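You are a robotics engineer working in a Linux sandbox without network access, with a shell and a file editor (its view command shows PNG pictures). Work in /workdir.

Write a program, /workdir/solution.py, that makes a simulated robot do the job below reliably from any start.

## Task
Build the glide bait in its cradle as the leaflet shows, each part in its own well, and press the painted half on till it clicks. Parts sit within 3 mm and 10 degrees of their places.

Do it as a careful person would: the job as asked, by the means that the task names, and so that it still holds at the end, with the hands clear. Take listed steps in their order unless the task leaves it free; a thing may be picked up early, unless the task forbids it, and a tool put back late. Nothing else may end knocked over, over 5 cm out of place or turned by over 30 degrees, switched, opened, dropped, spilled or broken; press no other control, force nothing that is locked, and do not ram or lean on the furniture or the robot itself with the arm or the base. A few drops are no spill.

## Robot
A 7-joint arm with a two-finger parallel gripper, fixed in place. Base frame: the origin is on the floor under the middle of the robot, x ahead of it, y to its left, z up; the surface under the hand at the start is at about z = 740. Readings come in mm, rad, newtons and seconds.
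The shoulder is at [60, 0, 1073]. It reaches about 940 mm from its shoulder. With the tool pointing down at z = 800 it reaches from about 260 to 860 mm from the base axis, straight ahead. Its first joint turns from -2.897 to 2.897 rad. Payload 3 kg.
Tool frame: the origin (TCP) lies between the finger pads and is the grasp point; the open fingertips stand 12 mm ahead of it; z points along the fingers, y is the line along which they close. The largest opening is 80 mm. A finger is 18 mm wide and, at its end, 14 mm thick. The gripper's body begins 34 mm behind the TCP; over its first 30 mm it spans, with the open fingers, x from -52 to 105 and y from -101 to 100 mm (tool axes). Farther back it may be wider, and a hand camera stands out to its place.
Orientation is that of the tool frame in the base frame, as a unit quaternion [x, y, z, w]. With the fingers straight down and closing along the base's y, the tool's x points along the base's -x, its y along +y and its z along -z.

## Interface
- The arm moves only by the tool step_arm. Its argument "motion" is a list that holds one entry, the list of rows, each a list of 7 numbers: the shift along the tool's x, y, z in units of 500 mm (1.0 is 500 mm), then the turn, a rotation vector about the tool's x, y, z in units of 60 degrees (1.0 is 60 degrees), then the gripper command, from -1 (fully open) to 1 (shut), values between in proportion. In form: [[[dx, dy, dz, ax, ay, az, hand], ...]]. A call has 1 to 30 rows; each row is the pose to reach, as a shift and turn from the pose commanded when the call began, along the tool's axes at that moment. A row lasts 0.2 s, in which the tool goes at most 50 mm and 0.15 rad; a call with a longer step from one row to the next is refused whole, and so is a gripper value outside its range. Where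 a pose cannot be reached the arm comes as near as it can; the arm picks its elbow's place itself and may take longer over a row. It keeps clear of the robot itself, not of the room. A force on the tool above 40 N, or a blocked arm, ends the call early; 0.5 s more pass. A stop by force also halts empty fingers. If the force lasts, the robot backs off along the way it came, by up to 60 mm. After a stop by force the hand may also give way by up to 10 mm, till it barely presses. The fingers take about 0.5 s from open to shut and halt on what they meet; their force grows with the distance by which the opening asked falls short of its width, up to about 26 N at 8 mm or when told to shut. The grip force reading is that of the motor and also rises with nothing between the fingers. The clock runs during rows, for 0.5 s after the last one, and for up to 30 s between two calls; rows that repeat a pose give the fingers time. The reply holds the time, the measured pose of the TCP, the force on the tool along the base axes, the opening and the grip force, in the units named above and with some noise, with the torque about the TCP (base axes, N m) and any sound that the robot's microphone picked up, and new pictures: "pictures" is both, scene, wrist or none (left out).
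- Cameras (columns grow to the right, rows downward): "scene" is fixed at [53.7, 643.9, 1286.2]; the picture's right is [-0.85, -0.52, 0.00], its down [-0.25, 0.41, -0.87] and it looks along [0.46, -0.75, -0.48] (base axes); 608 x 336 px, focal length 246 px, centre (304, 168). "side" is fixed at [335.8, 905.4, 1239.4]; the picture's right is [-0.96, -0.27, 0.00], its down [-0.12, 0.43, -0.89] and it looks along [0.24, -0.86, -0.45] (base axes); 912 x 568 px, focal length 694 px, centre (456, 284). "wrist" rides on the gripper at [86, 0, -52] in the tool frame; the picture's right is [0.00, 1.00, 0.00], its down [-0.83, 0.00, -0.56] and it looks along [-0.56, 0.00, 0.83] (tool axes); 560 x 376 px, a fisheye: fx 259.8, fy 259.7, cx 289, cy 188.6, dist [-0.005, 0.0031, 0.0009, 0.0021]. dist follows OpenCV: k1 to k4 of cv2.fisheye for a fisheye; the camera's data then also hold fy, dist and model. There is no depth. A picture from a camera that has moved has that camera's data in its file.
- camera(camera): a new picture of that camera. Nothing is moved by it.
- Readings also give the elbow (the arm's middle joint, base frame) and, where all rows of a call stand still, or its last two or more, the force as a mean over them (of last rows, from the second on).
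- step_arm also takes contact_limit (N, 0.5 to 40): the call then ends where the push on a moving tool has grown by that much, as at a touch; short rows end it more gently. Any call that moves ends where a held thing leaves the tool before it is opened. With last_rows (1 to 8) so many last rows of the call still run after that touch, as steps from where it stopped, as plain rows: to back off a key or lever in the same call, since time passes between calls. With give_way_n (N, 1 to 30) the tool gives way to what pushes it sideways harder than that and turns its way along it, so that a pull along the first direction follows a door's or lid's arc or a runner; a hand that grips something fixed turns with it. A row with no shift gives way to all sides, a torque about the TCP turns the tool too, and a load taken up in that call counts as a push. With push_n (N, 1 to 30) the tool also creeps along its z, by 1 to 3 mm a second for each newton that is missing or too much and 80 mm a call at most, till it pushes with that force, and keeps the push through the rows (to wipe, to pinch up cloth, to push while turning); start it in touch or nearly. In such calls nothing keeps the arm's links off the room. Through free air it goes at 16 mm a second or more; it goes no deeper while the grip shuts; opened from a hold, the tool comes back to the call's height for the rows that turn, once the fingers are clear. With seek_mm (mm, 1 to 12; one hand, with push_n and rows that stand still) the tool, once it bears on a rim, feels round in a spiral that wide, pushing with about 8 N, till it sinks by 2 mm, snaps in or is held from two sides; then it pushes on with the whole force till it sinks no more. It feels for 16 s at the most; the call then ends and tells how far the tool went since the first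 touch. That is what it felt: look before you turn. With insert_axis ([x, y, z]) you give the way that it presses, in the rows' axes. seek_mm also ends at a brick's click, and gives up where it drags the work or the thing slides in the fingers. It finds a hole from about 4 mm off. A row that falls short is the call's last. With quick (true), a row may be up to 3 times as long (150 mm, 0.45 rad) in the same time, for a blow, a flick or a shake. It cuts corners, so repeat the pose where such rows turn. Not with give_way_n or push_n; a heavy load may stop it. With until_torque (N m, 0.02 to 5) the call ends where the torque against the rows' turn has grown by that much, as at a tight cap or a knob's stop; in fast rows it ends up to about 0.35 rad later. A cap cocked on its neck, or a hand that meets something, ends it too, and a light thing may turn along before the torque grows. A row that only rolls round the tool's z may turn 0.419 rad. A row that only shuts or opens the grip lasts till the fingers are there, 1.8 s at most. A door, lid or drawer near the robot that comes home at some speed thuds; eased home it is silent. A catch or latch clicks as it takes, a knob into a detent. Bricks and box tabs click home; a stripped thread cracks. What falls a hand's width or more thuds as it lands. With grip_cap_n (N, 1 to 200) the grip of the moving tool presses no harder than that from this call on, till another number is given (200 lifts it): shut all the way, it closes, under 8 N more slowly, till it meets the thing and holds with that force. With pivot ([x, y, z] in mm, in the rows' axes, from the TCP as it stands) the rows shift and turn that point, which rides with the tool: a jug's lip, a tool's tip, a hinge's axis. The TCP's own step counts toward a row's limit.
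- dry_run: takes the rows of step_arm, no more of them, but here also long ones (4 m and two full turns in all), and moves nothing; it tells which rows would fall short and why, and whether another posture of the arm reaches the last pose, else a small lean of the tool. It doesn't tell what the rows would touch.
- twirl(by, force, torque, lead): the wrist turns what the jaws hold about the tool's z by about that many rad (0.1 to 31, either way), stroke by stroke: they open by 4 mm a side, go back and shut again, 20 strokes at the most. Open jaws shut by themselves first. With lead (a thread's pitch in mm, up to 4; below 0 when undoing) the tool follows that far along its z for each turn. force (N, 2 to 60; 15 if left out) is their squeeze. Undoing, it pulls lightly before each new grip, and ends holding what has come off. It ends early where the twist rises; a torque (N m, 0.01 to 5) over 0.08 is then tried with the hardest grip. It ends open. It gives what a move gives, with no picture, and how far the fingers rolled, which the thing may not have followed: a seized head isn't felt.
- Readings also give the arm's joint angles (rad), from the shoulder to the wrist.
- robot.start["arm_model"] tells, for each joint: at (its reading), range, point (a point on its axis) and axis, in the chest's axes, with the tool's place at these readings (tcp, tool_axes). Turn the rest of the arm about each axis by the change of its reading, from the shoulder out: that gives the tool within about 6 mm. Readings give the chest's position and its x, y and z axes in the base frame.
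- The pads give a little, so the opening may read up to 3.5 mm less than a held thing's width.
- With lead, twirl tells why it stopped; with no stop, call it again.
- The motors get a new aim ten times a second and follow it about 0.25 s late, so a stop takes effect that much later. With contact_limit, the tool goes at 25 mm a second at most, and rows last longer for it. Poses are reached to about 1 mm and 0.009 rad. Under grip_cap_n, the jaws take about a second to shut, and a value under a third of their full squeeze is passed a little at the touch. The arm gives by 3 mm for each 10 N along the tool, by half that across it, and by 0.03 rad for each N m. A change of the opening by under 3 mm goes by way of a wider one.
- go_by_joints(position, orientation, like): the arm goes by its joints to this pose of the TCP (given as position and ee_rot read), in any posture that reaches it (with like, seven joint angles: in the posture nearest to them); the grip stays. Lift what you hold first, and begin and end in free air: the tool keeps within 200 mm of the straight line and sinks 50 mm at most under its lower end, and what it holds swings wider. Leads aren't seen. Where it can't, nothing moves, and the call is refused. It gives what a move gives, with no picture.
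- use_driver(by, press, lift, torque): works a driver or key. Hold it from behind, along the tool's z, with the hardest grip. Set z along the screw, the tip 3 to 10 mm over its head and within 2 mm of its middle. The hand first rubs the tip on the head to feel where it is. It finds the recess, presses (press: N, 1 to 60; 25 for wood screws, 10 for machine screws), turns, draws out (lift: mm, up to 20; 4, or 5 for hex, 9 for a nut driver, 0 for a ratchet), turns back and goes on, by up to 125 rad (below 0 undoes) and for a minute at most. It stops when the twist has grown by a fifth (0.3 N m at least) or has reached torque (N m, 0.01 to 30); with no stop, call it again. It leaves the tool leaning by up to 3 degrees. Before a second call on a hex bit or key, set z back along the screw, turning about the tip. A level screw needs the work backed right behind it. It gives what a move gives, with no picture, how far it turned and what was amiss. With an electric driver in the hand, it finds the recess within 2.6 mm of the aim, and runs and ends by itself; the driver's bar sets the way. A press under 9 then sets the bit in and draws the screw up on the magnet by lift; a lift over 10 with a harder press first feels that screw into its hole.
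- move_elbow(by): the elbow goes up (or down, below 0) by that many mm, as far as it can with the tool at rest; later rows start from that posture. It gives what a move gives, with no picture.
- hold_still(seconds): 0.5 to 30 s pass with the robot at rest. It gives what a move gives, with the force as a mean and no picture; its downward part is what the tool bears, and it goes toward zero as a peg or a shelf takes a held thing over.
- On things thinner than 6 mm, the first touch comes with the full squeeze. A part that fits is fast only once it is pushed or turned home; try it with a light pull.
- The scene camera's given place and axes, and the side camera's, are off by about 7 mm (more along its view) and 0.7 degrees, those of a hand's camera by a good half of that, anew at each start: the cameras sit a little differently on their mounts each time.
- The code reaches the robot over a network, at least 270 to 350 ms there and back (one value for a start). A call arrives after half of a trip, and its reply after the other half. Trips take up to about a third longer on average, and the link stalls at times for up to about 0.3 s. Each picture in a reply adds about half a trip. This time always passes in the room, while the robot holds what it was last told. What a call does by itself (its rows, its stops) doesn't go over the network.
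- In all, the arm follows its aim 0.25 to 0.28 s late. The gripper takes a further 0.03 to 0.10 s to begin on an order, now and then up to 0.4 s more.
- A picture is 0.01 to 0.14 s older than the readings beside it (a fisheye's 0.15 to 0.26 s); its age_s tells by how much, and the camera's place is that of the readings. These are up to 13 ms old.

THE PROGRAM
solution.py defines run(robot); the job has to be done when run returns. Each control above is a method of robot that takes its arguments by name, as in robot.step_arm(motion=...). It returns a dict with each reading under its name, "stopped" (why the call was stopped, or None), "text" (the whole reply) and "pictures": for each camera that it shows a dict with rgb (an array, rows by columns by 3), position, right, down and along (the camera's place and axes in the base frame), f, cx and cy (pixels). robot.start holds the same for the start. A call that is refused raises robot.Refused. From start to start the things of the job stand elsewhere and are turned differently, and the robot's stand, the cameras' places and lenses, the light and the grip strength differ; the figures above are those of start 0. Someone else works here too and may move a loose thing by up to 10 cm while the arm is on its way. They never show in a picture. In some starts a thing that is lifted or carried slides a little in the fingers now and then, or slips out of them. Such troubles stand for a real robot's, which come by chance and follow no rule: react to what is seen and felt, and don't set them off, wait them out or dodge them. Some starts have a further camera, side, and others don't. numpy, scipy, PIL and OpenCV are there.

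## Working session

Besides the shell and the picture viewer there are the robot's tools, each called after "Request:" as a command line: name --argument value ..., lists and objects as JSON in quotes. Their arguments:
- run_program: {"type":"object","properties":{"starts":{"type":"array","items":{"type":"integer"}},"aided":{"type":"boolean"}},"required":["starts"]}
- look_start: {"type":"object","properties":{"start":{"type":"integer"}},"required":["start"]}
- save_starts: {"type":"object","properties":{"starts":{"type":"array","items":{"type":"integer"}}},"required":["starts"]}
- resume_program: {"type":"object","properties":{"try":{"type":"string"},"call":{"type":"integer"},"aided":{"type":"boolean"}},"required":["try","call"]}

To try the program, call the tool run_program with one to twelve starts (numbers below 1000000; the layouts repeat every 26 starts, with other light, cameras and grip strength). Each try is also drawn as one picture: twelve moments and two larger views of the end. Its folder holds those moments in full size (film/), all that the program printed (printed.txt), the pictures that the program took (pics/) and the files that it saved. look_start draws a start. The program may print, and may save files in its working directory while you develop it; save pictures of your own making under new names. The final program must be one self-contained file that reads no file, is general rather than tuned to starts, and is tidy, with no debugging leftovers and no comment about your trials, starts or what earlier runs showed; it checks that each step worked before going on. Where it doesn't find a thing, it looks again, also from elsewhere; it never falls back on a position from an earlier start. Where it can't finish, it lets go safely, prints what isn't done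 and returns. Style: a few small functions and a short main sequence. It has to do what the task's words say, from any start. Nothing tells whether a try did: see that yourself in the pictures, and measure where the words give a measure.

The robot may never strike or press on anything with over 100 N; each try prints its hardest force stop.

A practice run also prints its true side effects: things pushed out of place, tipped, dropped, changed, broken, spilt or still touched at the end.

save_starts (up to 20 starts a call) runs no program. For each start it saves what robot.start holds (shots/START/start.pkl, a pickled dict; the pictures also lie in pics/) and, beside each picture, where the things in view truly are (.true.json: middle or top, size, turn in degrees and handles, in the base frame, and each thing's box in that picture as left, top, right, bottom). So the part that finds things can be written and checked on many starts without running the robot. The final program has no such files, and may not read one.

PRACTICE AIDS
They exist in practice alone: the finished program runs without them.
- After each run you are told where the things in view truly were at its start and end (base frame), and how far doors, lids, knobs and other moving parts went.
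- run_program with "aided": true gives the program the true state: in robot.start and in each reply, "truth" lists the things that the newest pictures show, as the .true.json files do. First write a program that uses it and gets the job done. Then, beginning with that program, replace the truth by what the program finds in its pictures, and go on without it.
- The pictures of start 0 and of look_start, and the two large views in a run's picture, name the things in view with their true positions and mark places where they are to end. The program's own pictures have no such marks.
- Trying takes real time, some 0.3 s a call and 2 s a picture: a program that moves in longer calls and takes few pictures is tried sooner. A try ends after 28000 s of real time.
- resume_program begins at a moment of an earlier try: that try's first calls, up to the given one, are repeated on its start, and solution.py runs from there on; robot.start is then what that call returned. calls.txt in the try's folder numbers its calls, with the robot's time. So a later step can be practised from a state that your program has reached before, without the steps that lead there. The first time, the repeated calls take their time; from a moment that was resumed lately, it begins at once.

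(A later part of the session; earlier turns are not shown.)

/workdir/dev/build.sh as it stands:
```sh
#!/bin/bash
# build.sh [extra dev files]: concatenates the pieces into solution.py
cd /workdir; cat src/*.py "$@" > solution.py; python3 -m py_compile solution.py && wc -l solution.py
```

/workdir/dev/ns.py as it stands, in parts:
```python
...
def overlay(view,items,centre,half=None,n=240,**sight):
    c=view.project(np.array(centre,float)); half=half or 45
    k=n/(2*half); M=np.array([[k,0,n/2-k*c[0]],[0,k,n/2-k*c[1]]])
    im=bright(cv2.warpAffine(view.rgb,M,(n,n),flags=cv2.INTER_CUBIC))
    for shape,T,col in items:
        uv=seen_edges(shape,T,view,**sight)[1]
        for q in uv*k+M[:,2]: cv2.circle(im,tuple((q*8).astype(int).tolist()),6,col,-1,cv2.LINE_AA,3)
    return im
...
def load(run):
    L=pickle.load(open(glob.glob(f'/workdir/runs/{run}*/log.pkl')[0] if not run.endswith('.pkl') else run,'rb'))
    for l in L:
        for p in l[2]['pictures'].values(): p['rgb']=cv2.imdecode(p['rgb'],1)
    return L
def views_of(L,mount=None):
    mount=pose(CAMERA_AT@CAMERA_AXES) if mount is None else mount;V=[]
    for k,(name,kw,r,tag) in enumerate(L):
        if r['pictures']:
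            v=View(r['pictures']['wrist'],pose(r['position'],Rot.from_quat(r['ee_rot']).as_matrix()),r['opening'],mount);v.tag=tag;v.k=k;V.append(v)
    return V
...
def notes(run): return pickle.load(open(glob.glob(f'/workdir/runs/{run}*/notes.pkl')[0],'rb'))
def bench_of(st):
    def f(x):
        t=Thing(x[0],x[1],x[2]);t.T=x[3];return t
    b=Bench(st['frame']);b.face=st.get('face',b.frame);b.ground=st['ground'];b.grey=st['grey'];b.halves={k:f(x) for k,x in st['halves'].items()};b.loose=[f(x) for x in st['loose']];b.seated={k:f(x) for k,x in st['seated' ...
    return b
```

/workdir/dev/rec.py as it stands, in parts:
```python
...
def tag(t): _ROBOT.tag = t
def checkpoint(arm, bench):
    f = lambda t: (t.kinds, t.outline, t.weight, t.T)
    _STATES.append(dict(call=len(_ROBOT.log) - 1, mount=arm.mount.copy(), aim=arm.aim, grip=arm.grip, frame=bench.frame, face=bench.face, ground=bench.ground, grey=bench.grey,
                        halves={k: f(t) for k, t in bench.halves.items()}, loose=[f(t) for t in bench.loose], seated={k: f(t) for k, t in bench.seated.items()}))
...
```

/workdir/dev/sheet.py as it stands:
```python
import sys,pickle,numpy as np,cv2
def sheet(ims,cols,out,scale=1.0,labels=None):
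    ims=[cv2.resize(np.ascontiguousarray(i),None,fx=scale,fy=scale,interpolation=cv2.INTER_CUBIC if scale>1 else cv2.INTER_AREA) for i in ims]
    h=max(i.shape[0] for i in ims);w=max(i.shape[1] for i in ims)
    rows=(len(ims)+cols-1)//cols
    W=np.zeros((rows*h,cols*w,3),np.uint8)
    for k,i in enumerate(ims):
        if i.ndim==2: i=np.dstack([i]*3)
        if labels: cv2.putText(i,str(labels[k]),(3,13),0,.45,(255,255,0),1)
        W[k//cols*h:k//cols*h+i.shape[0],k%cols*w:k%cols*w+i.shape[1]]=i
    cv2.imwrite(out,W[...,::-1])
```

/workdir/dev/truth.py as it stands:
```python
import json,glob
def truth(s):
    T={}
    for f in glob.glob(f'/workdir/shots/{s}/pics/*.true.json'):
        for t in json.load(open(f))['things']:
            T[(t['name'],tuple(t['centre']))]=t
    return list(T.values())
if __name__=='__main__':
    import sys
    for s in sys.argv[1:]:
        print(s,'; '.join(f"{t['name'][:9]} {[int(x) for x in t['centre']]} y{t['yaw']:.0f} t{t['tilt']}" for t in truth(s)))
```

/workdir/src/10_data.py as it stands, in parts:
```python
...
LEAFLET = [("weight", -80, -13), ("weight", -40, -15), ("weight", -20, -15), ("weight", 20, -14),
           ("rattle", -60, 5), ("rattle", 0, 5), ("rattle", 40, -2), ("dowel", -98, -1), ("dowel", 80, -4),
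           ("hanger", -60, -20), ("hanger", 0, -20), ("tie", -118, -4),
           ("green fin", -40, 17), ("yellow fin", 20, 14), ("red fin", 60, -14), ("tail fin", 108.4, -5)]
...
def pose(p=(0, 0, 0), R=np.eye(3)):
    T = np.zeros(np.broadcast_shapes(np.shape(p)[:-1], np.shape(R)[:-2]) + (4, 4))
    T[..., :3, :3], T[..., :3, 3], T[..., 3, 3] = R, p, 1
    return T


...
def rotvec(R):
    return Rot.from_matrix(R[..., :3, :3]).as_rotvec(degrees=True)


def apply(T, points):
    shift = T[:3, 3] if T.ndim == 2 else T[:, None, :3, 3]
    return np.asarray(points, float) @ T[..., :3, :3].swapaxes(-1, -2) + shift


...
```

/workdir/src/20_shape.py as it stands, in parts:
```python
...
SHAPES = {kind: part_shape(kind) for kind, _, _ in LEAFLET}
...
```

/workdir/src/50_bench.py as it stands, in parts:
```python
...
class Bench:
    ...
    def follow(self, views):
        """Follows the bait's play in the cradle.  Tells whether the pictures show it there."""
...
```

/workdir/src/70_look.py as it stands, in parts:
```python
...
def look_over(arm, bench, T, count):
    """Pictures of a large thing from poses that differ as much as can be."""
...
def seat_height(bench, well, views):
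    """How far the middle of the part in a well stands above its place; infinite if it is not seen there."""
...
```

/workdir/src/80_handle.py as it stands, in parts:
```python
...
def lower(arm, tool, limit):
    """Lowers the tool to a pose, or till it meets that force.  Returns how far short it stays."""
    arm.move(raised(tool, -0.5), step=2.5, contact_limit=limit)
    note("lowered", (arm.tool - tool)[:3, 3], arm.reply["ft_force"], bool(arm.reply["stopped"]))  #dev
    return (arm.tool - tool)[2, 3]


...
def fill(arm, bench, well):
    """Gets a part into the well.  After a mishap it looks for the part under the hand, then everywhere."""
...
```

```bash
cd /workdir && cat > /tmp/few.py <<'E'


def fill_all(arm, bench):
    for well in LEAFLET[7], LEAFLET[8], LEAFLET[15]:
        if well not in bench.seated:
            checkpoint(arm, bench)
            fill(arm, bench, well)
    tag("check")
    views = look_over(arm, bench, bench.face, 4)
    bench.follow(views)
    [seat_height(bench, well, views) for well in LEAFLET]
    checkpoint(arm, bench)
E
dev/build.sh /tmp/few.py dev/rec.py
```

```text
1561 solution.py
```

Request:
run_program --starts '[15,0]'

```text
start 15: the program ran to its end; ended at 702 s after 204 calls; force stops 0; side effects: none; picture: runs/016_start15/film.png
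truly, at the start (base frame, mm): lower bait half middle [661.0, 199.0, 765.0], turned -90.0 degrees; grey lead weight middle [623.0, -231.0, 749.0], turned -154.0 degrees; grey lead weight middle [642.0, -77.0, 758.0], turned -41.0 degrees; grey lead weight middle [727.0, -131.0, 758.0], turned 145.0 degrees; grey lead weight middle [786.0, -143.0, 758.0], turned 103.0 degrees; brass rattle middle [614.0, -149.0, 758.0], turned 144.0 degrees; brass rattle middle [607.0, -111.0, 758.0], turned 114.0 degrees; brass rattle middle [628.0, -185.0, 749.0], turned -7.0 degrees; blue dowel middle [662.0, 22.0, 758.0], turned -110.0 degrees; blue dowel middle [578.0, -10.0, 758.0], turned -39.0 degrees; short hook hanger middle [525.0, -92.0, 754.0], turned 65.0 degrees; short hook hanger middle [630.0, -304.0, 749.0], turned 157.0 degrees; long line tie middle [767.0, 2.0, 758.0], turned 73.0 degrees; green back fin middle [521.0, 425.0, 754.0], turned 163.0 degrees; yellow back fin middle [589.0, 412.0, 754.0], turned -83.0 degrees; red belly fin middle [768.0, 381.0, 754.0], turned -101.0 degrees
truly, at the end (base frame, mm): lower bait half middle [559.0, 200.0, 771.0], turned -90.0 degrees; grey lead weight middle [623.0, -231.0, 749.0], turned -154.0 degrees; grey lead weight middle [642.0, -77.0, 758.0], turned -41.0 degrees; grey lead weight middle [727.0, -131.0, 758.0], turned 145.0 degrees; grey lead weight middle [786.0, -143.0, 758.0], turned 103.0 degrees; brass rattle middle [614.0, -149.0, 758.0], turned 144.0 degrees; brass rattle middle [607.0, -111.0, 758.0], turned 113.0 degrees; blue dowel middle [560.0, 299.0, 780.0], turned -79.0 degrees; blue dowel middle [556.0, 120.0, 780.0], turned -45.0 degrees; short hook hanger middle [526.0, -92.0, 754.0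], turned 65.0 degrees; short hook hanger middle [630.0, -304.0, 749.0], turned 157.0 degrees; long line tie middle [768.0, 2.0, 758.0], turned 73.0 degrees; green back fin middle [521.0, 425.0, 754.0], turned 163.0 degrees; yellow back fin middle [589.0, 412.0, 754.0], turned -83.0 degrees; red belly fin middle [768.0, 381.0, 754.0], turned -101.0 degrees; orange tail fin middle [555.0, 57.0, 780.0], turned -90.0 degrees
tail fin: the fingers met something on their way
painted half: it is not where it was
painted half: it is not where it was
painted half: it is not where it was
calls 204 pictures 124 cpu 242 wall 974 sim 701.6

start 0: the program ran to its end; ended at 517 s after 158 calls; force stops 0; side effects: none; picture: runs/016_start0/film.png
truly, at the start (base frame, mm): lower bait half middle [661.0, 49.0, 765.0], turned -90.0 degrees; grey lead weight middle [492.0, -214.0, 746.0], turned -91.0 degrees; grey lead weight middle [688.0, -318.0, 758.0], turned 177.0 degrees; grey lead weight middle [671.0, -151.0, 758.0], turned 145.0 degrees; grey lead weight middle [648.0, -239.0, 758.0], turned -127.0 degrees; brass rattle middle [604.0, -284.0, 758.0], turned 156.0 degrees; brass rattle middle [739.0, -327.0, 749.0], turned 147.0 degrees; brass rattle middle [615.0, -328.0, 749.0], turned -90.0 degrees; blue dowel middle [800.0, -151.0, 749.0], turned -116.0 degrees; blue dowel middle [610.0, -174.0, 758.0], turned -76.0 degrees; short hook hanger middle [796.0, -185.0, 750.0], turned 66.0 degrees; short hook hanger middle [577.0, -204.0, 754.0], turned 57.0 degrees; long line tie middle [497.0, -365.0, 749.0], turned 53.0 degrees; green back fin middle [616.0, 447.0, 745.0], turned 125.0 degrees; yellow back fin middle [721.0, 440.0, 747.0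], turned 47.0 degrees; red belly fin middle [659.0, 325.0, 754.0], turned -71.0 degrees
truly, at the end (base frame, mm): lower bait half middle [557.0, 49.0, 771.0], turned -90.0 degrees; grey lead weight middle [492.0, -214.0, 746.0], turned -91.0 degrees; grey lead weight middle [688.0, -318.0, 758.0], turned 177.0 degrees; grey lead weight middle [671.0, -151.0, 758.0], turned 145.0 degrees; grey lead weight middle [648.0, -239.0, 758.0], turned -127.0 degrees; brass rattle middle [604.0, -284.0, 758.0], turned 156.0 degrees; brass rattle middle [739.0, -327.0, 749.0], turned 147.0 degrees; blue dowel middle [557.0, 148.0, 780.0], turned -64.0 degrees; blue dowel middle [555.0, -30.0, 780.0], turned -128.0 degrees; short hook hanger middle [796.0, -185.0, 750.0], turned 66.0 degrees; short hook hanger middle [577.0, -204.0, 754.0], turned 57.0 degrees; long line tie middle [497.0, -365.0, 749.0], turned 53.0 degrees; green back fin middle [616.0, 447.0, 745.0], turned 125.0 degrees; yellow back fin middle [721.0, 440.0, 747.0], turned 47.0 degrees; red belly fin middle [659.0, 325.0, 754.0], turned -71.0 degrees; orange tail fin middle [554.0, -95.0, 780.0], turned -90.0 degrees
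painted half: it is not where it was
painted half: it is not where it was
painted half: it is not where it was
painted half: it is not where it was
painted half: it is not where it was
Not done: the painted half is not on
calls 158 pictures 95 cpu 126 wall 653 sim 516.8
```

```bash
cd /workdir; for s in 15 0; do echo == $s; sed -E 's/ +/ /g' runs/016_start$s/notes.txt | grep -vE " (spot|mount) " | cut -c1-250 | awk '!/ seat / || n++<4' | sed -n '4,200p'; done | cut -c1-230 | head -150
```

```text
== 15
17 t67 approach False [-0.28 -0.33 -0.32] (0.10 0.40 -1.00)
18 t69 closed 56.40 58 (-0.10 0.40 -0.30)
20 t73 in hand [ 0.02 0.1 -0.36] [-0.35 0.04 -0.08] 0.56 0.95 0.97 56.40
22 t78 lowered [-0.06 0.18 0.79] (0.10 -0.90 0.30) True
27 t92 located lower half [-0.1 0.2 1.2] [0.14 0.09 0.02] (0.99 0.27)
31 t113 located painted half [ 0.2 194.7 -22.4] [-0. -0. -0.04] (0.85 0.45 0.77 0.62 0.84 0.61 0.87 0.54 0.44 0.45 0.47 0.34)
51 t167 stock ((red -180 216 1.00) (tai -373 28 1.00) (yel -211 27 1.00) (gre -223 -36 1.00) (wei 290 -42 0.43) (wei 210 20 0.49) (rat 312 48 0.66) (wei -600 49 0.17) (rat 349 55 0.63) (wei 430 61 0.45) (wei 508 65 0.43) (rat 383 
53 t185 see (weight hanger tie dowel) 0.51 dowel [177.4 101.9 -20.5] up [-0. -0. 1.] 0.90 [-0.3 0.5]
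53 t185 plan (dowel -98 -1) insert 0.42 8 16.00 lean 0.00 0.00 grip [ 0. 0. 14.4]
55 t200 hover [-0.04 0.02 -0.09] (0.83 137.14)
56 t203 approach False [ 0.97 -0.17 -0.59] (0.00 -0.50 -0.60)
57 t204 closed 6.70 8 (-0.20 0.60 0.40)
59 t210 in hand [-2.8 -0.1 2.6] [0.1 1.9 0. ] 4.14 0.69 0.79 6.70
59 t210 face [-0.1 -0.53 -0.01] -0.11 (0.98 1419.79)
61 t214 lowered [0.64 0.35 0.82] (0.50 -0.90 4.60) False
63 t217 face [-0.17 -0.02 -0.01] -0.13 (0.99 1369.06)
63 t217 seat dowel [0.04 0.25 0.74] [-0.67 -0.17 -0.02] (0.64 138.95)
65 t223 see (weight hanger tie dowel) 0.49 dowel [208.9 17.9 -20.8] up [-0.01 -0.01 1. ] 0.84 [-0.1 0.5]
65 t223 plan (dowel 80 -4) insert 0.40 8 16.00 lean 0.00 0.00 grip [ 0. 0. 14.4]
67 t237 hover [-0.02 -0.04 -0.08] (0.82 138.60)
68 t239 approach False [ 0.67 0.44 -0.31] (1.00 -0.10 -0.60)
69 t240 closed 6.60 8 (0.60 0.10 1.00)
71 t245 in hand [-3.9 0.1 3.1] [-0.1 2.9 -0. ] 5.38 0.80 0.83 6.60
71 t245 face [ 0.06 -0.13 -0.01] -0.14 (0.87 555.25)
73 t249 lowered [0.36 0.49 0.43] (-1.10 0.60 3.60) False
75 t253 face [-0.64 -0.22 -0.01] -0.18 (0.90 525.96)
75 t253 seat dowel [ 0. -0.02 0.46] [-0.31 0. 0. ] (0.66 138.79)
77 t262 see (tail fin) 1.00 tail fin [-344.5 -0.1 -19.6] up [-0.25 -0.01 0.97] 0.91 [ 0.7 -1. ]
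77 t262 plan (tail fin 108.40 -5) insert 1.36 6 14.00 lean 8.31 6.00 grip [-1.5 0. 14.3]
79 t277 hover [ 0.12 0.01 -0.06] (0.92 604.13)
80 t280 approach False [-0.74 0.43 0.74] (-0.50 -0.40 0.60)
81 t281 closed 5.00 6 (0.50 0.50 0.60)
84 t290 in hand [-0.1 0.1 1.4] [-0. 1.9 0.3] 1.63 0.79 0.88 5.00
84 t290 face [ 0.42 -0.49 -0.01] -0.25 (0.59 275.47)
86 t294 lowered [0.5 0.9 1. ] (-0.70 0.80 3.60) False
88 t298 face [ 0.94 -0.27 -0.01] -0.31 (0.93 218.28)
88 t298 seat tail fin [0. 0. 7.3] [-0.3 -1.4 -0.3] (0.22 633.70)
90 t303 resync [-0.1 1.6 2.7]
90 t303 face [ 0.25 -0.81 -0.01] -0.31 (0.99 799.52)
90 t303 seat tail fin [0.8 0.2 3.1] [ 3. 7.3 -0. ] (0.30 1213.41)
92 t308 see (tail fin) 3 tail fin [180.8 -8.2 -8.2] up [-0.08 0.05 -1. ] 0.31 [ 0.1 -0.2]
93 t342 resync [-1.2 -3.1 -1.7]
96 t349 resync [ 0.9 2.6 -1.7]
99 t356 resync [-2.6 -1.3 -1. ]
102 t363 resync [ 2.2 -1.2 3.7]
104 t368 resync [-1.3 0.3 -3.1]
108 t377 resync [-0.9 -2. 2.9]
112 t387 stock ((red -181 215 1.00) (tai 179 -14 1.00) (yel -212 27 1.00) (gre -223 -35 1.00) (wei 291 -41 0.46) (rat 312 48 0.66) (rat 349 55 0.66) (wei 431 60 0.47) (wei 508 63 0.39) (rat 384 68 0.69) (wei 277 84 0.68) (wei 332 
114 t404 see (tail fin) 1.00 tail fin [124.6 -20.5 -15. ] up [-0.2 -0.17 -0.97] 0.68 [ 0.7 -0.7]
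114 t404 plan (tail fin 108.40 -5) park 6.18 12 24.00 lean 2.39 11.64 grip [ 0. 7. -15.2]
116 t415 hover [-0.05 0.56 -0.49] (0.56 513.95)
117 t418 approach True [ 1.8 -1. 16.8] (-0.10 -0.80 -0.50)
117 t418 TROUBLE tail fin the fingers met something on their way
121 t426 see (tail fin) 1.00 tail fin [117.3 -23.1 -5.2] up [-0.2 -0.02 -0.98] 0.89 [ 0.7 -1. ]
123 t446 see (tail fin) 1.00 tail fin [116.8 -23.1 -5.8] up [-0.22 0.01 0.98] 0.89 [ 0.8 -1. ]
123 t446 plan (tail fin 108.40 -5) insert 3.46 12 20.00 lean 12.84 0.00 grip [-0. -6. 16.4]
125 t464 hover [ 0.06 -0.02 -0.36] (0.87 492.03)
126 t467 approach False [ 0.2 -0.8 -1. ] (0.20 0.30 0.30)
127 t468 closed 10.90 12 (0.30 -0.20 -0.50)
129 t472 in hand [ 0.6 -0.01 -0.49] [ 0.52 -0.14 -0.05] 1.34 0.78 0.90 10.90
129 t472 face [-0.65 -0.2 -0.01] -0.24 (0.95 825.26)
131 t476 lowered [0.2 0.7 7.4] (0.20 -0.60 -1.00) True
132 t478 in hand [ 0.3 -0.01 -0.3 ] [ 0.58 -0.22 0.05] 1.22 0.77 0.89 10.90
132 t478 face [-0.84 -0.35 -0. ] -0.11 (0.96 889.44)
134 t482 lowered [0.48 0.65 0.26] (0.00 -0.10 2.20) False
136 t486 face [-3.8 0.6 0. ] -0.73 (0.86 975.43)
140 t499 face [-2.9 -0.4 0. ] 0.21 (0.93 4629.25)
143 t518 located painted half [ 0.3 194.4 -22.4] [-0. -0. -0.23] (0.83 0.51 0.74 0.61 0.84 0.63 0.87 0.52 0.43 0.56 0.46 0.40)
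143 t518 pull [-27.7 -23.3 -18.9 -14.5 -10.1 -5.7 -1.3 3.1 7.5 11.9 16.3 20.7]
146 t533 lowered [ 0.1 1.5 -0.8] (-0.40 0.50 -0.30) False
151 t545 located painted half [ 0. 182. -22.4] [-0. -0. 0.04] (0.74 0.50 0.63 0.47 0.79 0.59 0.82 0.52 0.53 0.50 0.43 0.45)
151 t545 pull [-1.3 3.1 7.5 11.9 16.3 20.7 25.1 26.9 26.9 26.9 26.9 26.9]
153 t554 half hover (0.50 529.80)
153 t554 TROUBLE painted half it is not where it was
158 t569 located painted half [ -1.9 182.5 -22.4] [-0. -0. -0.31] (0.73 0.50 0.59 0.46 0.75 0.58 0.78 0.54 0.51 0.46 0.44 0.52)
158 t569 pull [-1.3 3.1 7.5 11.9 16.3 20.7 25.1 26.9 26.9 26.9 26.9 26.9]
160 t577 half hover (0.21 524.25)
160 t577 TROUBLE painted half it is not where it was
165 t592 located painted half [ -0.3 182.4 -22.4] [-0. -0. 0.07] (0.78 0.50 0.63 0.46 0.78 0.59 0.82 0.52 0.53 0.46 0.45 0.48)
165 t592 pull [-1.3 3.1 7.5 11.9 16.3 20.7 25.1 26.9 26.9 26.9 26.9 26.9]
167 t600 half hover (0.05 526.46)
167 t600 TROUBLE painted half it is not where it was
172 t615 located painted half [ -1.4 182.5 -22.4] [-0. -0. -0.08] (0.74 0.49 0.60 0.46 0.78 0.58 0.80 0.54 0.51 0.49 0.42 0.51)
172 t615 pull [-1.3 3.1 7.5 11.9 16.3 20.7 25.1 26.9 26.9 26.9 26.9 26.9]
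174 t624 half hover (0.86 524.26)
175 t627 approach False [ 0.32 0.21 -0.29] (0.10 0.40 0.20)
176 t629 closed 56.40 58 (0.90 0.10 0.10)
178 t634 in hand [ 0.53 0.13 -0.59] [0. 1.3 0.4] 4.08 0.73 0.75 56.40
180 t638 lowered [-0.2 1.4 -0. ] (0.00 0.10 -0.90) False
187 t656 lowered [ 0.4 -0. 4. ] (0.40 0.00 -0.20) True
188 t660 pressed (-15 -1 16) 15.89 (-10.00 -5.50 31.90) (chest position: [-0.9, -0.2, 1072.9] chest axes: [[1.0, 0.0, 0.0008], [0.0, 1.0, 0.0003], [-0.0008, -0.0003, 1.0]]) (joints allow a turn about the tool's z of chest position
189 t662 resync [ -1.2 -0. -16.9]
192 t667 lowered [ 1.3 -0.6 2. ] (-0.50 -0.20 0.10) True
193 t671 pressed (-85 -3 16) 15.68 (-11.50 -7.00 30.70) (chest position: [-0.9, -0.5, 1073.1] chest axes: [[1.0, 0.0, 0.0008], [0.0, 1.0, 0.0004], [-0.0008, -0.0004, 1.0]]) (joints allow a turn about the tool's z of chest position
194 t672 resync [ 1.1 -0.6 -13.7]
197 t678 lowered [0.3 0.6 1.9] (-0.80 0.20 -0.30) True
198 t682 pressed (60 -4 16) 15.69 (-8.40 -3.10 30.10) (chest position: [-0.7, -0.1, 1072.9] chest axes: [[1.0, 0.0, 0.0007], [0.0, 1.0, 0.0002], [-0.0007, -0.0002, 1.0]]) (joints allow a turn about the tool's z of chest position c
199 t683 resync [ -0.4 -0.1 -13.6]
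202 t693 located painted half [-0.32 0.42 0.6 ] [ 0. 0. -0.05] (0.91 0.47 0.50 0.52 0.54 0.53 0.65 0.54 1.01 0.59 0.75 0.50)
== 0
17 t69 approach False [ 0.61 0.1 -0.57] (0.00 -1.30 -0.10)
18 t71 closed 56.60 58 (0.30 -0.30 0.40)
20 t75 in hand [-0.08 -0.03 -0.06] [0.15 0.13 0.02] 0.38 0.95 0.95 56.60
22 t80 lowered [-0.1 0.1 1.2] (0.00 0.70 0.90) True
27 t95 located lower half [ 0.2 -0.2 1.2] [ 0.36 0.12 -0.07] (0.98 0.29)
29 t109 resync [-1. -1.1 -3.9]
30 t112 resync [1. 0.8 5. ]
31 t115 located painted half [ 0.8 198.5 -30.4] [-0. 0. 0.18] (0.86 0.50 0.77 0.62 0.89 0.63 0.87 0.58 0.51 0.45 0.42 0.48)
49 t165 resync [ 0.8 3.8 -2.5]
51 t170 resync [-2.2 -2.5 1.7]
51 t170 stock ((red -277 101 1.00) (tai -281 -23 1.00) (yel -385 158 1.00) (gre -395 54 1.00) (wei 269 -67 0.58) (wei 402 -53 0.24) (wei 250 13 0.48) (rat 334 46 0.61) (wei 223 52 0.45) (rat 377 56 0.67) (wei 289 90 0.63) (wei 201
52 t187 resync [ 2.3 -2.3 -0.8]
53 t191 see (dowel) 0.55 dowel [200.3 240.8 -30.3] up [ 0.02 -0. 1. ] 0.76 [-0.2 0.4]
53 t191 plan (dowel -98 -1) insert 2.35 8 16.00 lean 20.00 20.00 grip [-1.2 0. 14.9]
56 t204 hover [-0.06 0.05 -0.02] (0.32 132.94)
57 t206 approach False [-0.8 -0.2 1.7] (0.70 0.70 0.20)
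58 t208 closed 6.70 8 (0.00 0.00 0.30)
60 t214 in hand [ 1.6 0. -2.2] [-0. 3.8 0. ] 3.32 0.86 0.92 6.70
60 t214 face [-0.01 0.04 -0.01] -0.04 (0.91 1556.91)
62 t218 lowered [-1.2 0.8 0.5] (0.60 0.70 -0.60) False
64 t222 face [-0.42 -0.53 -0.02] 0.22 (0.89 1550.62)
64 t222 seat dowel [ 0.02 0.01 -0.33] [-0.26 -0.47 0. ] (0.59 133.58)
65 t225 resync [-3.7 -1.3 1.5]
66 t228 resync [ 2.9 1. -0.9]
66 t228 see (weight dowel) 0.45 dowel [222.9 51.3 -21.3] up [-0. -0.01 1. ] 0.85 [-0.3 0.4]
66 t228 plan (dowel 80 -4) insert 0.41 8 16.00 lean 0.00 0.00 grip [ 0. 0. 14.4]
68 t235 hover [-0.01 0.03 0.1 ] (0.81 134.08)
69 t238 approach False [0.56 0.3 0.71] (0.60 0.50 0.30)
70 t239 closed 6.20 8 (1.20 0.80 0.40)
72 t244 in hand [-4.3 0.1 3.5] [-0. 2. -0.] 5.81 0.57 0.64 6.20
72 t244 face [-0.69 -0.31 -0.01] 0.38 (0.95 882.68)
74 t248 lowered [0.9 0.2 7.2] (0.30 0.10 -0.80) True
75 t250 in hand [ 2. 0. -2.9] [-0. 7.4 0. ] 4.65 0.55 0.62 6.20
75 t250 face [-1.1 -0.3 -0. ] 0.50 (0.95 894.09)
77 t254 lowered [0.33 0.51 0.31] (0.40 -2.30 1.50) False
79 t257 face [-1.2 -0.5 -0. ] 0.56 (0.96 972.41)
79 t257 seat dowel [-0.2 0. 7.3] [-0.68 0.02 0.02] (0.57 140.96)
81 t262 face [-1.2 -0.2 0. ] 0.54 (0.96 3592.13)
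81 t262 seat dowel [-0.41 0.01 0.62] [-0.3 -2. -0. ] (0.73 375.40)
83 t269 see (tail fin) 1.00 tail fin [-297.2 10.6 -19.7] up [-0.15 0.05 0.99] 0.84 [ 0.8 -1.1]
83 t269 plan (tail fin 108.40 -5) insert 0.52 6 14.00 lean 7.48 0.00 grip [ 0. 0. 14.4]
85 t280 hover [-0.17 0.16 -0.03] (0.86 576.49)
86 t282 approach False [2.4 0.3 0.9] (0.70 -0.30 -0.20)
87 t284 closed 4.90 6 (-0.50 0.20 0.90)
89 t290 in hand [-0.4 -0. -1. ] [-0.09 -0.79 0.21] 1.24 0.82 0.85 4.80
89 t290 face [-0.07 -0.34 0. ] 0.59 (0.65 264.39)
91 t295 lowered [-0.2 0.4 1.3] (-0.40 -0.20 2.50) False
93 t298 face [ 1.4 -0.6 0. ] 0.20 (0.89 221.68)
93 t298 seat tail fin [-1. 0.2 1.8] [-0.2 8.9 0. ] (0.81 618.44)
```

View /workdir/runs/016_start15/film.png

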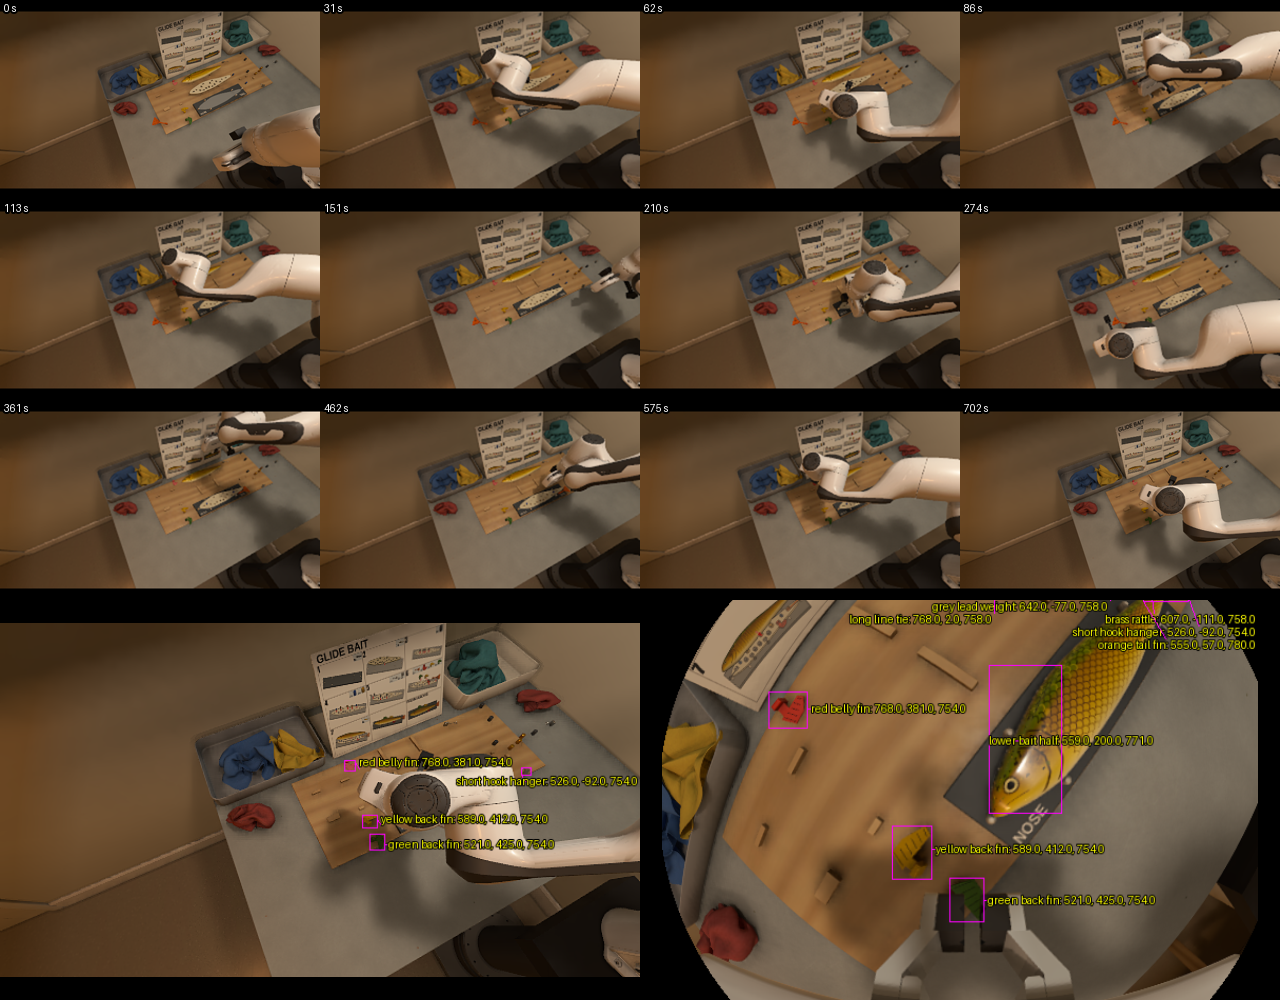

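```bash
cd /workdir && cat > /tmp/a.py <<'E'
exec(open('/workdir/dev/ns.py').read())
L=load('016_start15');N,S=notes('016_start15')
for k,l in enumerate(L):
    t=l[2]['text']
    if any(w in t.lower() for w in ('sound','click','thud','heard','micro')): print(k,l[3],[x for x in t.splitlines() if any(w in x.lower() for w in ('sound','click','thud','heard','micro'))],[x for x in l[2] if 'ound' in x or 'hear' in x])
tl=lambda k:pose(L[k][2]['position'],Rot.from_quat(L[k][2]['ee_rot']).as_matrix())
# calls that repeat the pose
for k in range(2,len(L)):
    m=np.array(L[k][1]['motion'][0])
    if abs(m[:,:6]).max()<1e-6 and 'push_n' not in L[k][1] and L[k-1][2]['pictures']:
        d=inv(tl(k-1))@tl(k);print(k,L[k-1][3],len(L[k-1][1]['motion'][0]),'moved',d[:3,3],rotvec(d),'age',L[k-1][2]['pictures']['wrist'].get('age_s'),np.array(L[k][2]['joint angles'])-L[k-1][2]['joint angles'])
V={v.k:v for v in views_of(L,S[0]['mount'])};b=bench_of(S[2]);w=LEAFLET[-1]
ims=[overlay(V[k],[(SHAPES[w[0]],b.well(w),(0,255,0))],apply(b.well(w),[25,0,0]),half=130,n=400,between=True) for k in (84,88,89,90,113,114,129,136)]
cv2.imwrite('/tmp/a.png',np.vstack([np.hstack(ims[:4]),np.hstack(ims[4:])])[...,::-1])
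E
python3 /tmp/a.py
```

```text
187 lid ['heard: snap'] ['heard']
2 overview 10 moved [0.02 0.22 0.  ] [-0. -0. -0.] age 0.182 [0. 0. 0. 0. 0. 0. 0.]
15 cradle 11 moved [0.19 0.04 0.1 ] [ 0.1  -0.05  0.02] age 0.196 [0. 0. 0. 0. 0. 0. 0.]
54 locate 5 moved [-0.03  0.1  -0.  ] [0. 0. 0.] age 0.207 [0. 0. 0. 0. 0. 0. 0.]
66 locate 6 moved [-0.  -0.   0.1] [ 0.11  0.04 -0.11] age 0.182 [0. 0. 0. 0. 0. 0. 0.]
78 locate 13 moved [0.1  0.   0.03] [-0. -0.  0.] age 0.195 [0. 0. 0. 0. 0. 0. 0.]
115 locate 5 moved [ 0.  -0.1  0.1] [-0.11 -0.    0.  ] age 0.209 [0. 0. 0. 0. 0. 0. 0.]
124 locate 5 moved [-0.09 -0.21  0.  ] [-0.  0.  0.] age 0.21 [0. 0. 0. 0. 0. 0. 0.]
144 painted half 8 moved [ 0.14 -0.1  -0.04] [ 0.   -0.16  0.  ] age 0.207 [0. 0. 0. 0. 0. 0. 0.]
152 painted half 11 moved [0.08 0.05 0.04] [-0.12  0.04  0.07] age 0.208 [0. 0. 0. 0. 0. 0. 0.]
154 half hover 8 moved [-0.1 -0.   0. ] [-0. -0.  0.] age 0.203 [0. 0. 0. 0. 0. 0. 0.]
159 painted half 11 moved [ 0.21 -0.12 -0.  ] [-0.15  0.23  0.02] age 0.193 [ 0.    0.   -0.   -0.01  0.    0.01 -0.  ]
161 half hover 8 moved [-0.   0.  -0.1] [0. 0. 0.] age 0.186 [ 0.  0.  0. -0.  0.  0.  0.]
166 painted half 11 moved [ 0.05 -0.09  0.02] [ 0. -0.  0.] age 0.199 [ 0. -0.  0.  0.  0. -0.  0.]
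168 half hover 8 moved [ 0.31 -1.1   0.4 ] [0. 0. 0.] age 0.19 [-0.  0.  0. -0.  0.  0. -0.]
173 painted half 11 moved [-0.19  0.09  0.24] [-0.13  0.06  0.13] age 0.187 [-0.  0.  0.  0.  0.  0.  0.]
203 painted half 11 moved [-0.05 -0.    0.09] [ 0. -0. -0.] age 0.191 [0. 0. 0. 0. 0. 0. 0.]
```

View /tmp/a.png

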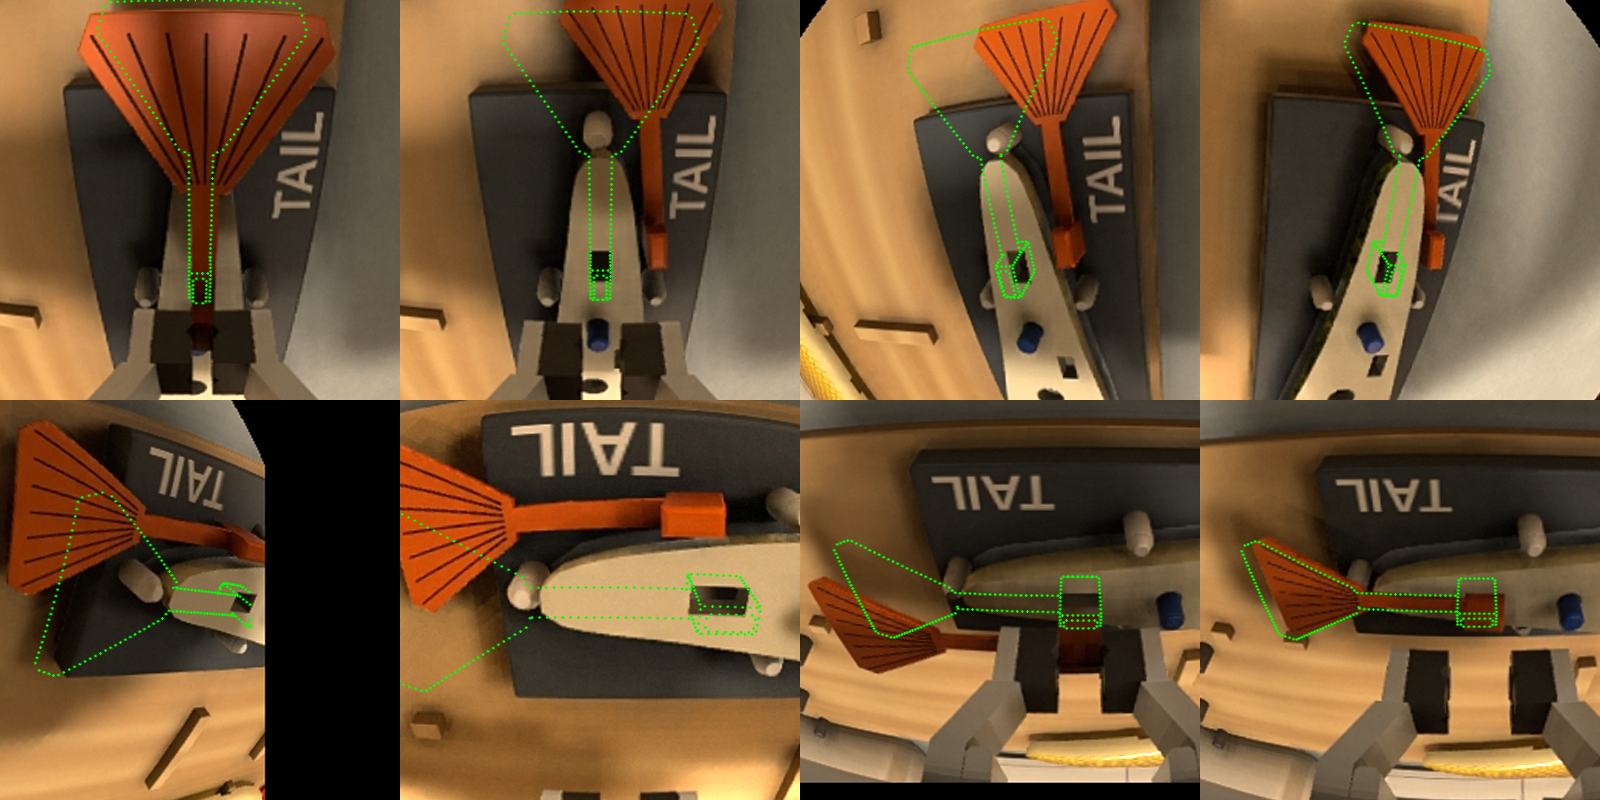

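```bash
cd /workdir && ls -la . src dev runs | head -120 && wc -l src/*.py
```

```text
.:
total 124
drwxr-xr-x  9 agent agent  4096 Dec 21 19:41 .
drwxr-xr-x 22 root  root   4096 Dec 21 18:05 ..
drwxr-xr-x  2 agent agent  4096 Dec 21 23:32 __pycache__
drwxr-xr-x  4 agent agent  4096 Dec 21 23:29 dev
drwxr-xr-x  2 agent agent  4096 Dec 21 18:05 pics
drwxr-xr-x 23 agent agent  4096 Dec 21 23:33 runs
drwxr-xr-x 28 agent agent  4096 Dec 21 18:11 shots
-rw-r--r--  1 agent agent 78135 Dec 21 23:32 solution.py
drwxr-xr-x  2 agent agent  4096 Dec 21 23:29 src
drwxr-xr-x  3 agent agent  4096 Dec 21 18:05 start0
-rw-r--r--  1 agent agent   681 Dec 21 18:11 truthsum.py
-rw-r--r--  1 agent agent  1020 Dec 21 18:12 truthsum2.py

dev:
total 112
drwxr-xr-x 4 agent agent 4096 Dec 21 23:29 .
drwxr-xr-x 9 agent agent 4096 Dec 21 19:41 ..
-rw-r--r-- 1 agent agent 1993 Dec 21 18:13 base.py
-rw-r--r-- 1 agent agent 2140 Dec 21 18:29 base2.py
-rw-r--r-- 1 agent agent  767 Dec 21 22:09 brief.py
-rwxr-xr-x 1 agent agent  184 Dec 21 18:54 build.sh
-rw-r--r-- 1 agent agent  794 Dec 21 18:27 c3.py
drwxr-xr-x 2 agent agent 4096 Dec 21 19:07 cache
-rw-r--r-- 1 agent agent 1831 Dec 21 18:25 cam.py
-rw-r--r-- 1 agent agent  990 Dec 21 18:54 collect1.py
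-rw-r--r-- 1 agent agent 1598 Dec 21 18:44 fins.py
-rw-r--r-- 1 agent agent 1717 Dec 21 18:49 model.py
-rw-r--r-- 1 agent agent 2879 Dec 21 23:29 ns.py
drwxr-xr-x 2 agent agent 4096 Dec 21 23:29 old
-rw-r--r-- 1 agent agent 9568 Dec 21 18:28 outline.npy
-rw-r--r-- 1 agent agent  792 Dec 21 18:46 planes.pkl
-rw-r--r-- 1 agent agent 2630 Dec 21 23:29 plantest.py
-rw-r--r-- 1 agent agent 1191 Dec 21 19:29 probe.py
-rw-r--r-- 1 agent agent 2406 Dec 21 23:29 rec.py
-rw-r--r-- 1 agent agent 2214 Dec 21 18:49 res3.pkl
-rw-r--r-- 1 agent agent 1036 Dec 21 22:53 resume.py
-rw-r--r-- 1 agent agent 1642 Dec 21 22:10 settle.py
-rw-r--r-- 1 agent agent  620 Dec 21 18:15 sheet.py
-rw-r--r-- 1 agent agent  420 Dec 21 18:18 truth.py
-rw-r--r-- 1 agent agent 3184 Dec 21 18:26 wells.py
-rw-r--r-- 1 agent agent  827 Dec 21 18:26 wells3.pkl

runs:
total 92
drwxr-xr-x 23 agent agent 4096 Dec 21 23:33 .
drwxr-xr-x  9 agent agent 4096 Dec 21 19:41 ..
drwxr-xr-x  4 agent agent 4096 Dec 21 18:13 003_start0
drwxr-xr-x  4 agent agent 4096 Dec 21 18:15 004_start0
drwxr-xr-x  4 agent agent 4096 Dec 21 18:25 005_start3
drwxr-xr-x  4 agent agent 4096 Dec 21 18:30 006_start3
drwxr-xr-x  4 agent agent 4096 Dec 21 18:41 007_start3
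drwxr-xr-x  4 agent agent 4096 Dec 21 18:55 008_start0
drwxr-xr-x  4 agent agent 4096 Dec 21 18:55 008_start12
drwxr-xr-x  4 agent agent 4096 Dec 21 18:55 008_start19
drwxr-xr-x  4 agent agent 4096 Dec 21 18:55 008_start9
drwxr-xr-x  4 agent agent 4096 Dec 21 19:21 009_start3
drwxr-xr-x  4 agent agent 4096 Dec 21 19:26 010_start3
drwxr-xr-x  4 agent agent 4096 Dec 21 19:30 011_start3
drwxr-xr-x  4 agent agent 4096 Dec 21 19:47 012_start3
drwxr-xr-x  4 agent agent 4096 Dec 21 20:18 013_start15
drwxr-xr-x  4 agent agent 4096 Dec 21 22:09 013_start3
drwxr-xr-x  4 agent agent 4096 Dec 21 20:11 013_start7
drwxr-xr-x  4 agent agent 4096 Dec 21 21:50 013_start9
drwxr-xr-x  4 agent agent 4096 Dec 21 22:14 014_start3
drwxr-xr-x  4 agent agent 4096 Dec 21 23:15 015_start15
drwxr-xr-x  4 agent agent 4096 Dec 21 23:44 016_start0
drwxr-xr-x  4 agent agent 4096 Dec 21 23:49 016_start15

src:
total 104
drwxr-xr-x 2 agent agent  4096 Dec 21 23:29 .
drwxr-xr-x 9 agent agent  4096 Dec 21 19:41 ..
-rw-r--r-- 1 agent agent  8418 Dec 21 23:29 10_data.py
-rw-r--r-- 1 agent agent  5035 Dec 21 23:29 20_shape.py
-rw-r--r-- 1 agent agent  6811 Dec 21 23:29 30_view.py
-rw-r--r-- 1 agent agent  7652 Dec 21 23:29 32_find.py
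-rw-r--r-- 1 agent agent  5046 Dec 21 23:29 40_arm.py
-rw-r--r-- 1 agent agent  9614 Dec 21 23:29 50_bench.py
-rw-r--r-- 1 agent agent 11520 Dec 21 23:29 60_plan.py
-rw-r--r-- 1 agent agent  8484 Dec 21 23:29 70_look.py
-rw-r--r-- 1 agent agent  8064 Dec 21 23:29 80_handle.py
-rw-r--r-- 1 agent agent  4722 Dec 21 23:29 90_halves.py
  174 src/10_data.py
  114 src/20_shape.py
  134 src/30_view.py
  137 src/32_find.py
  106 src/40_arm.py
  184 src/50_bench.py
  210 src/60_plan.py
  151 src/70_look.py
  184 src/80_handle.py
  111 src/90_halves.py
 1505 total
```

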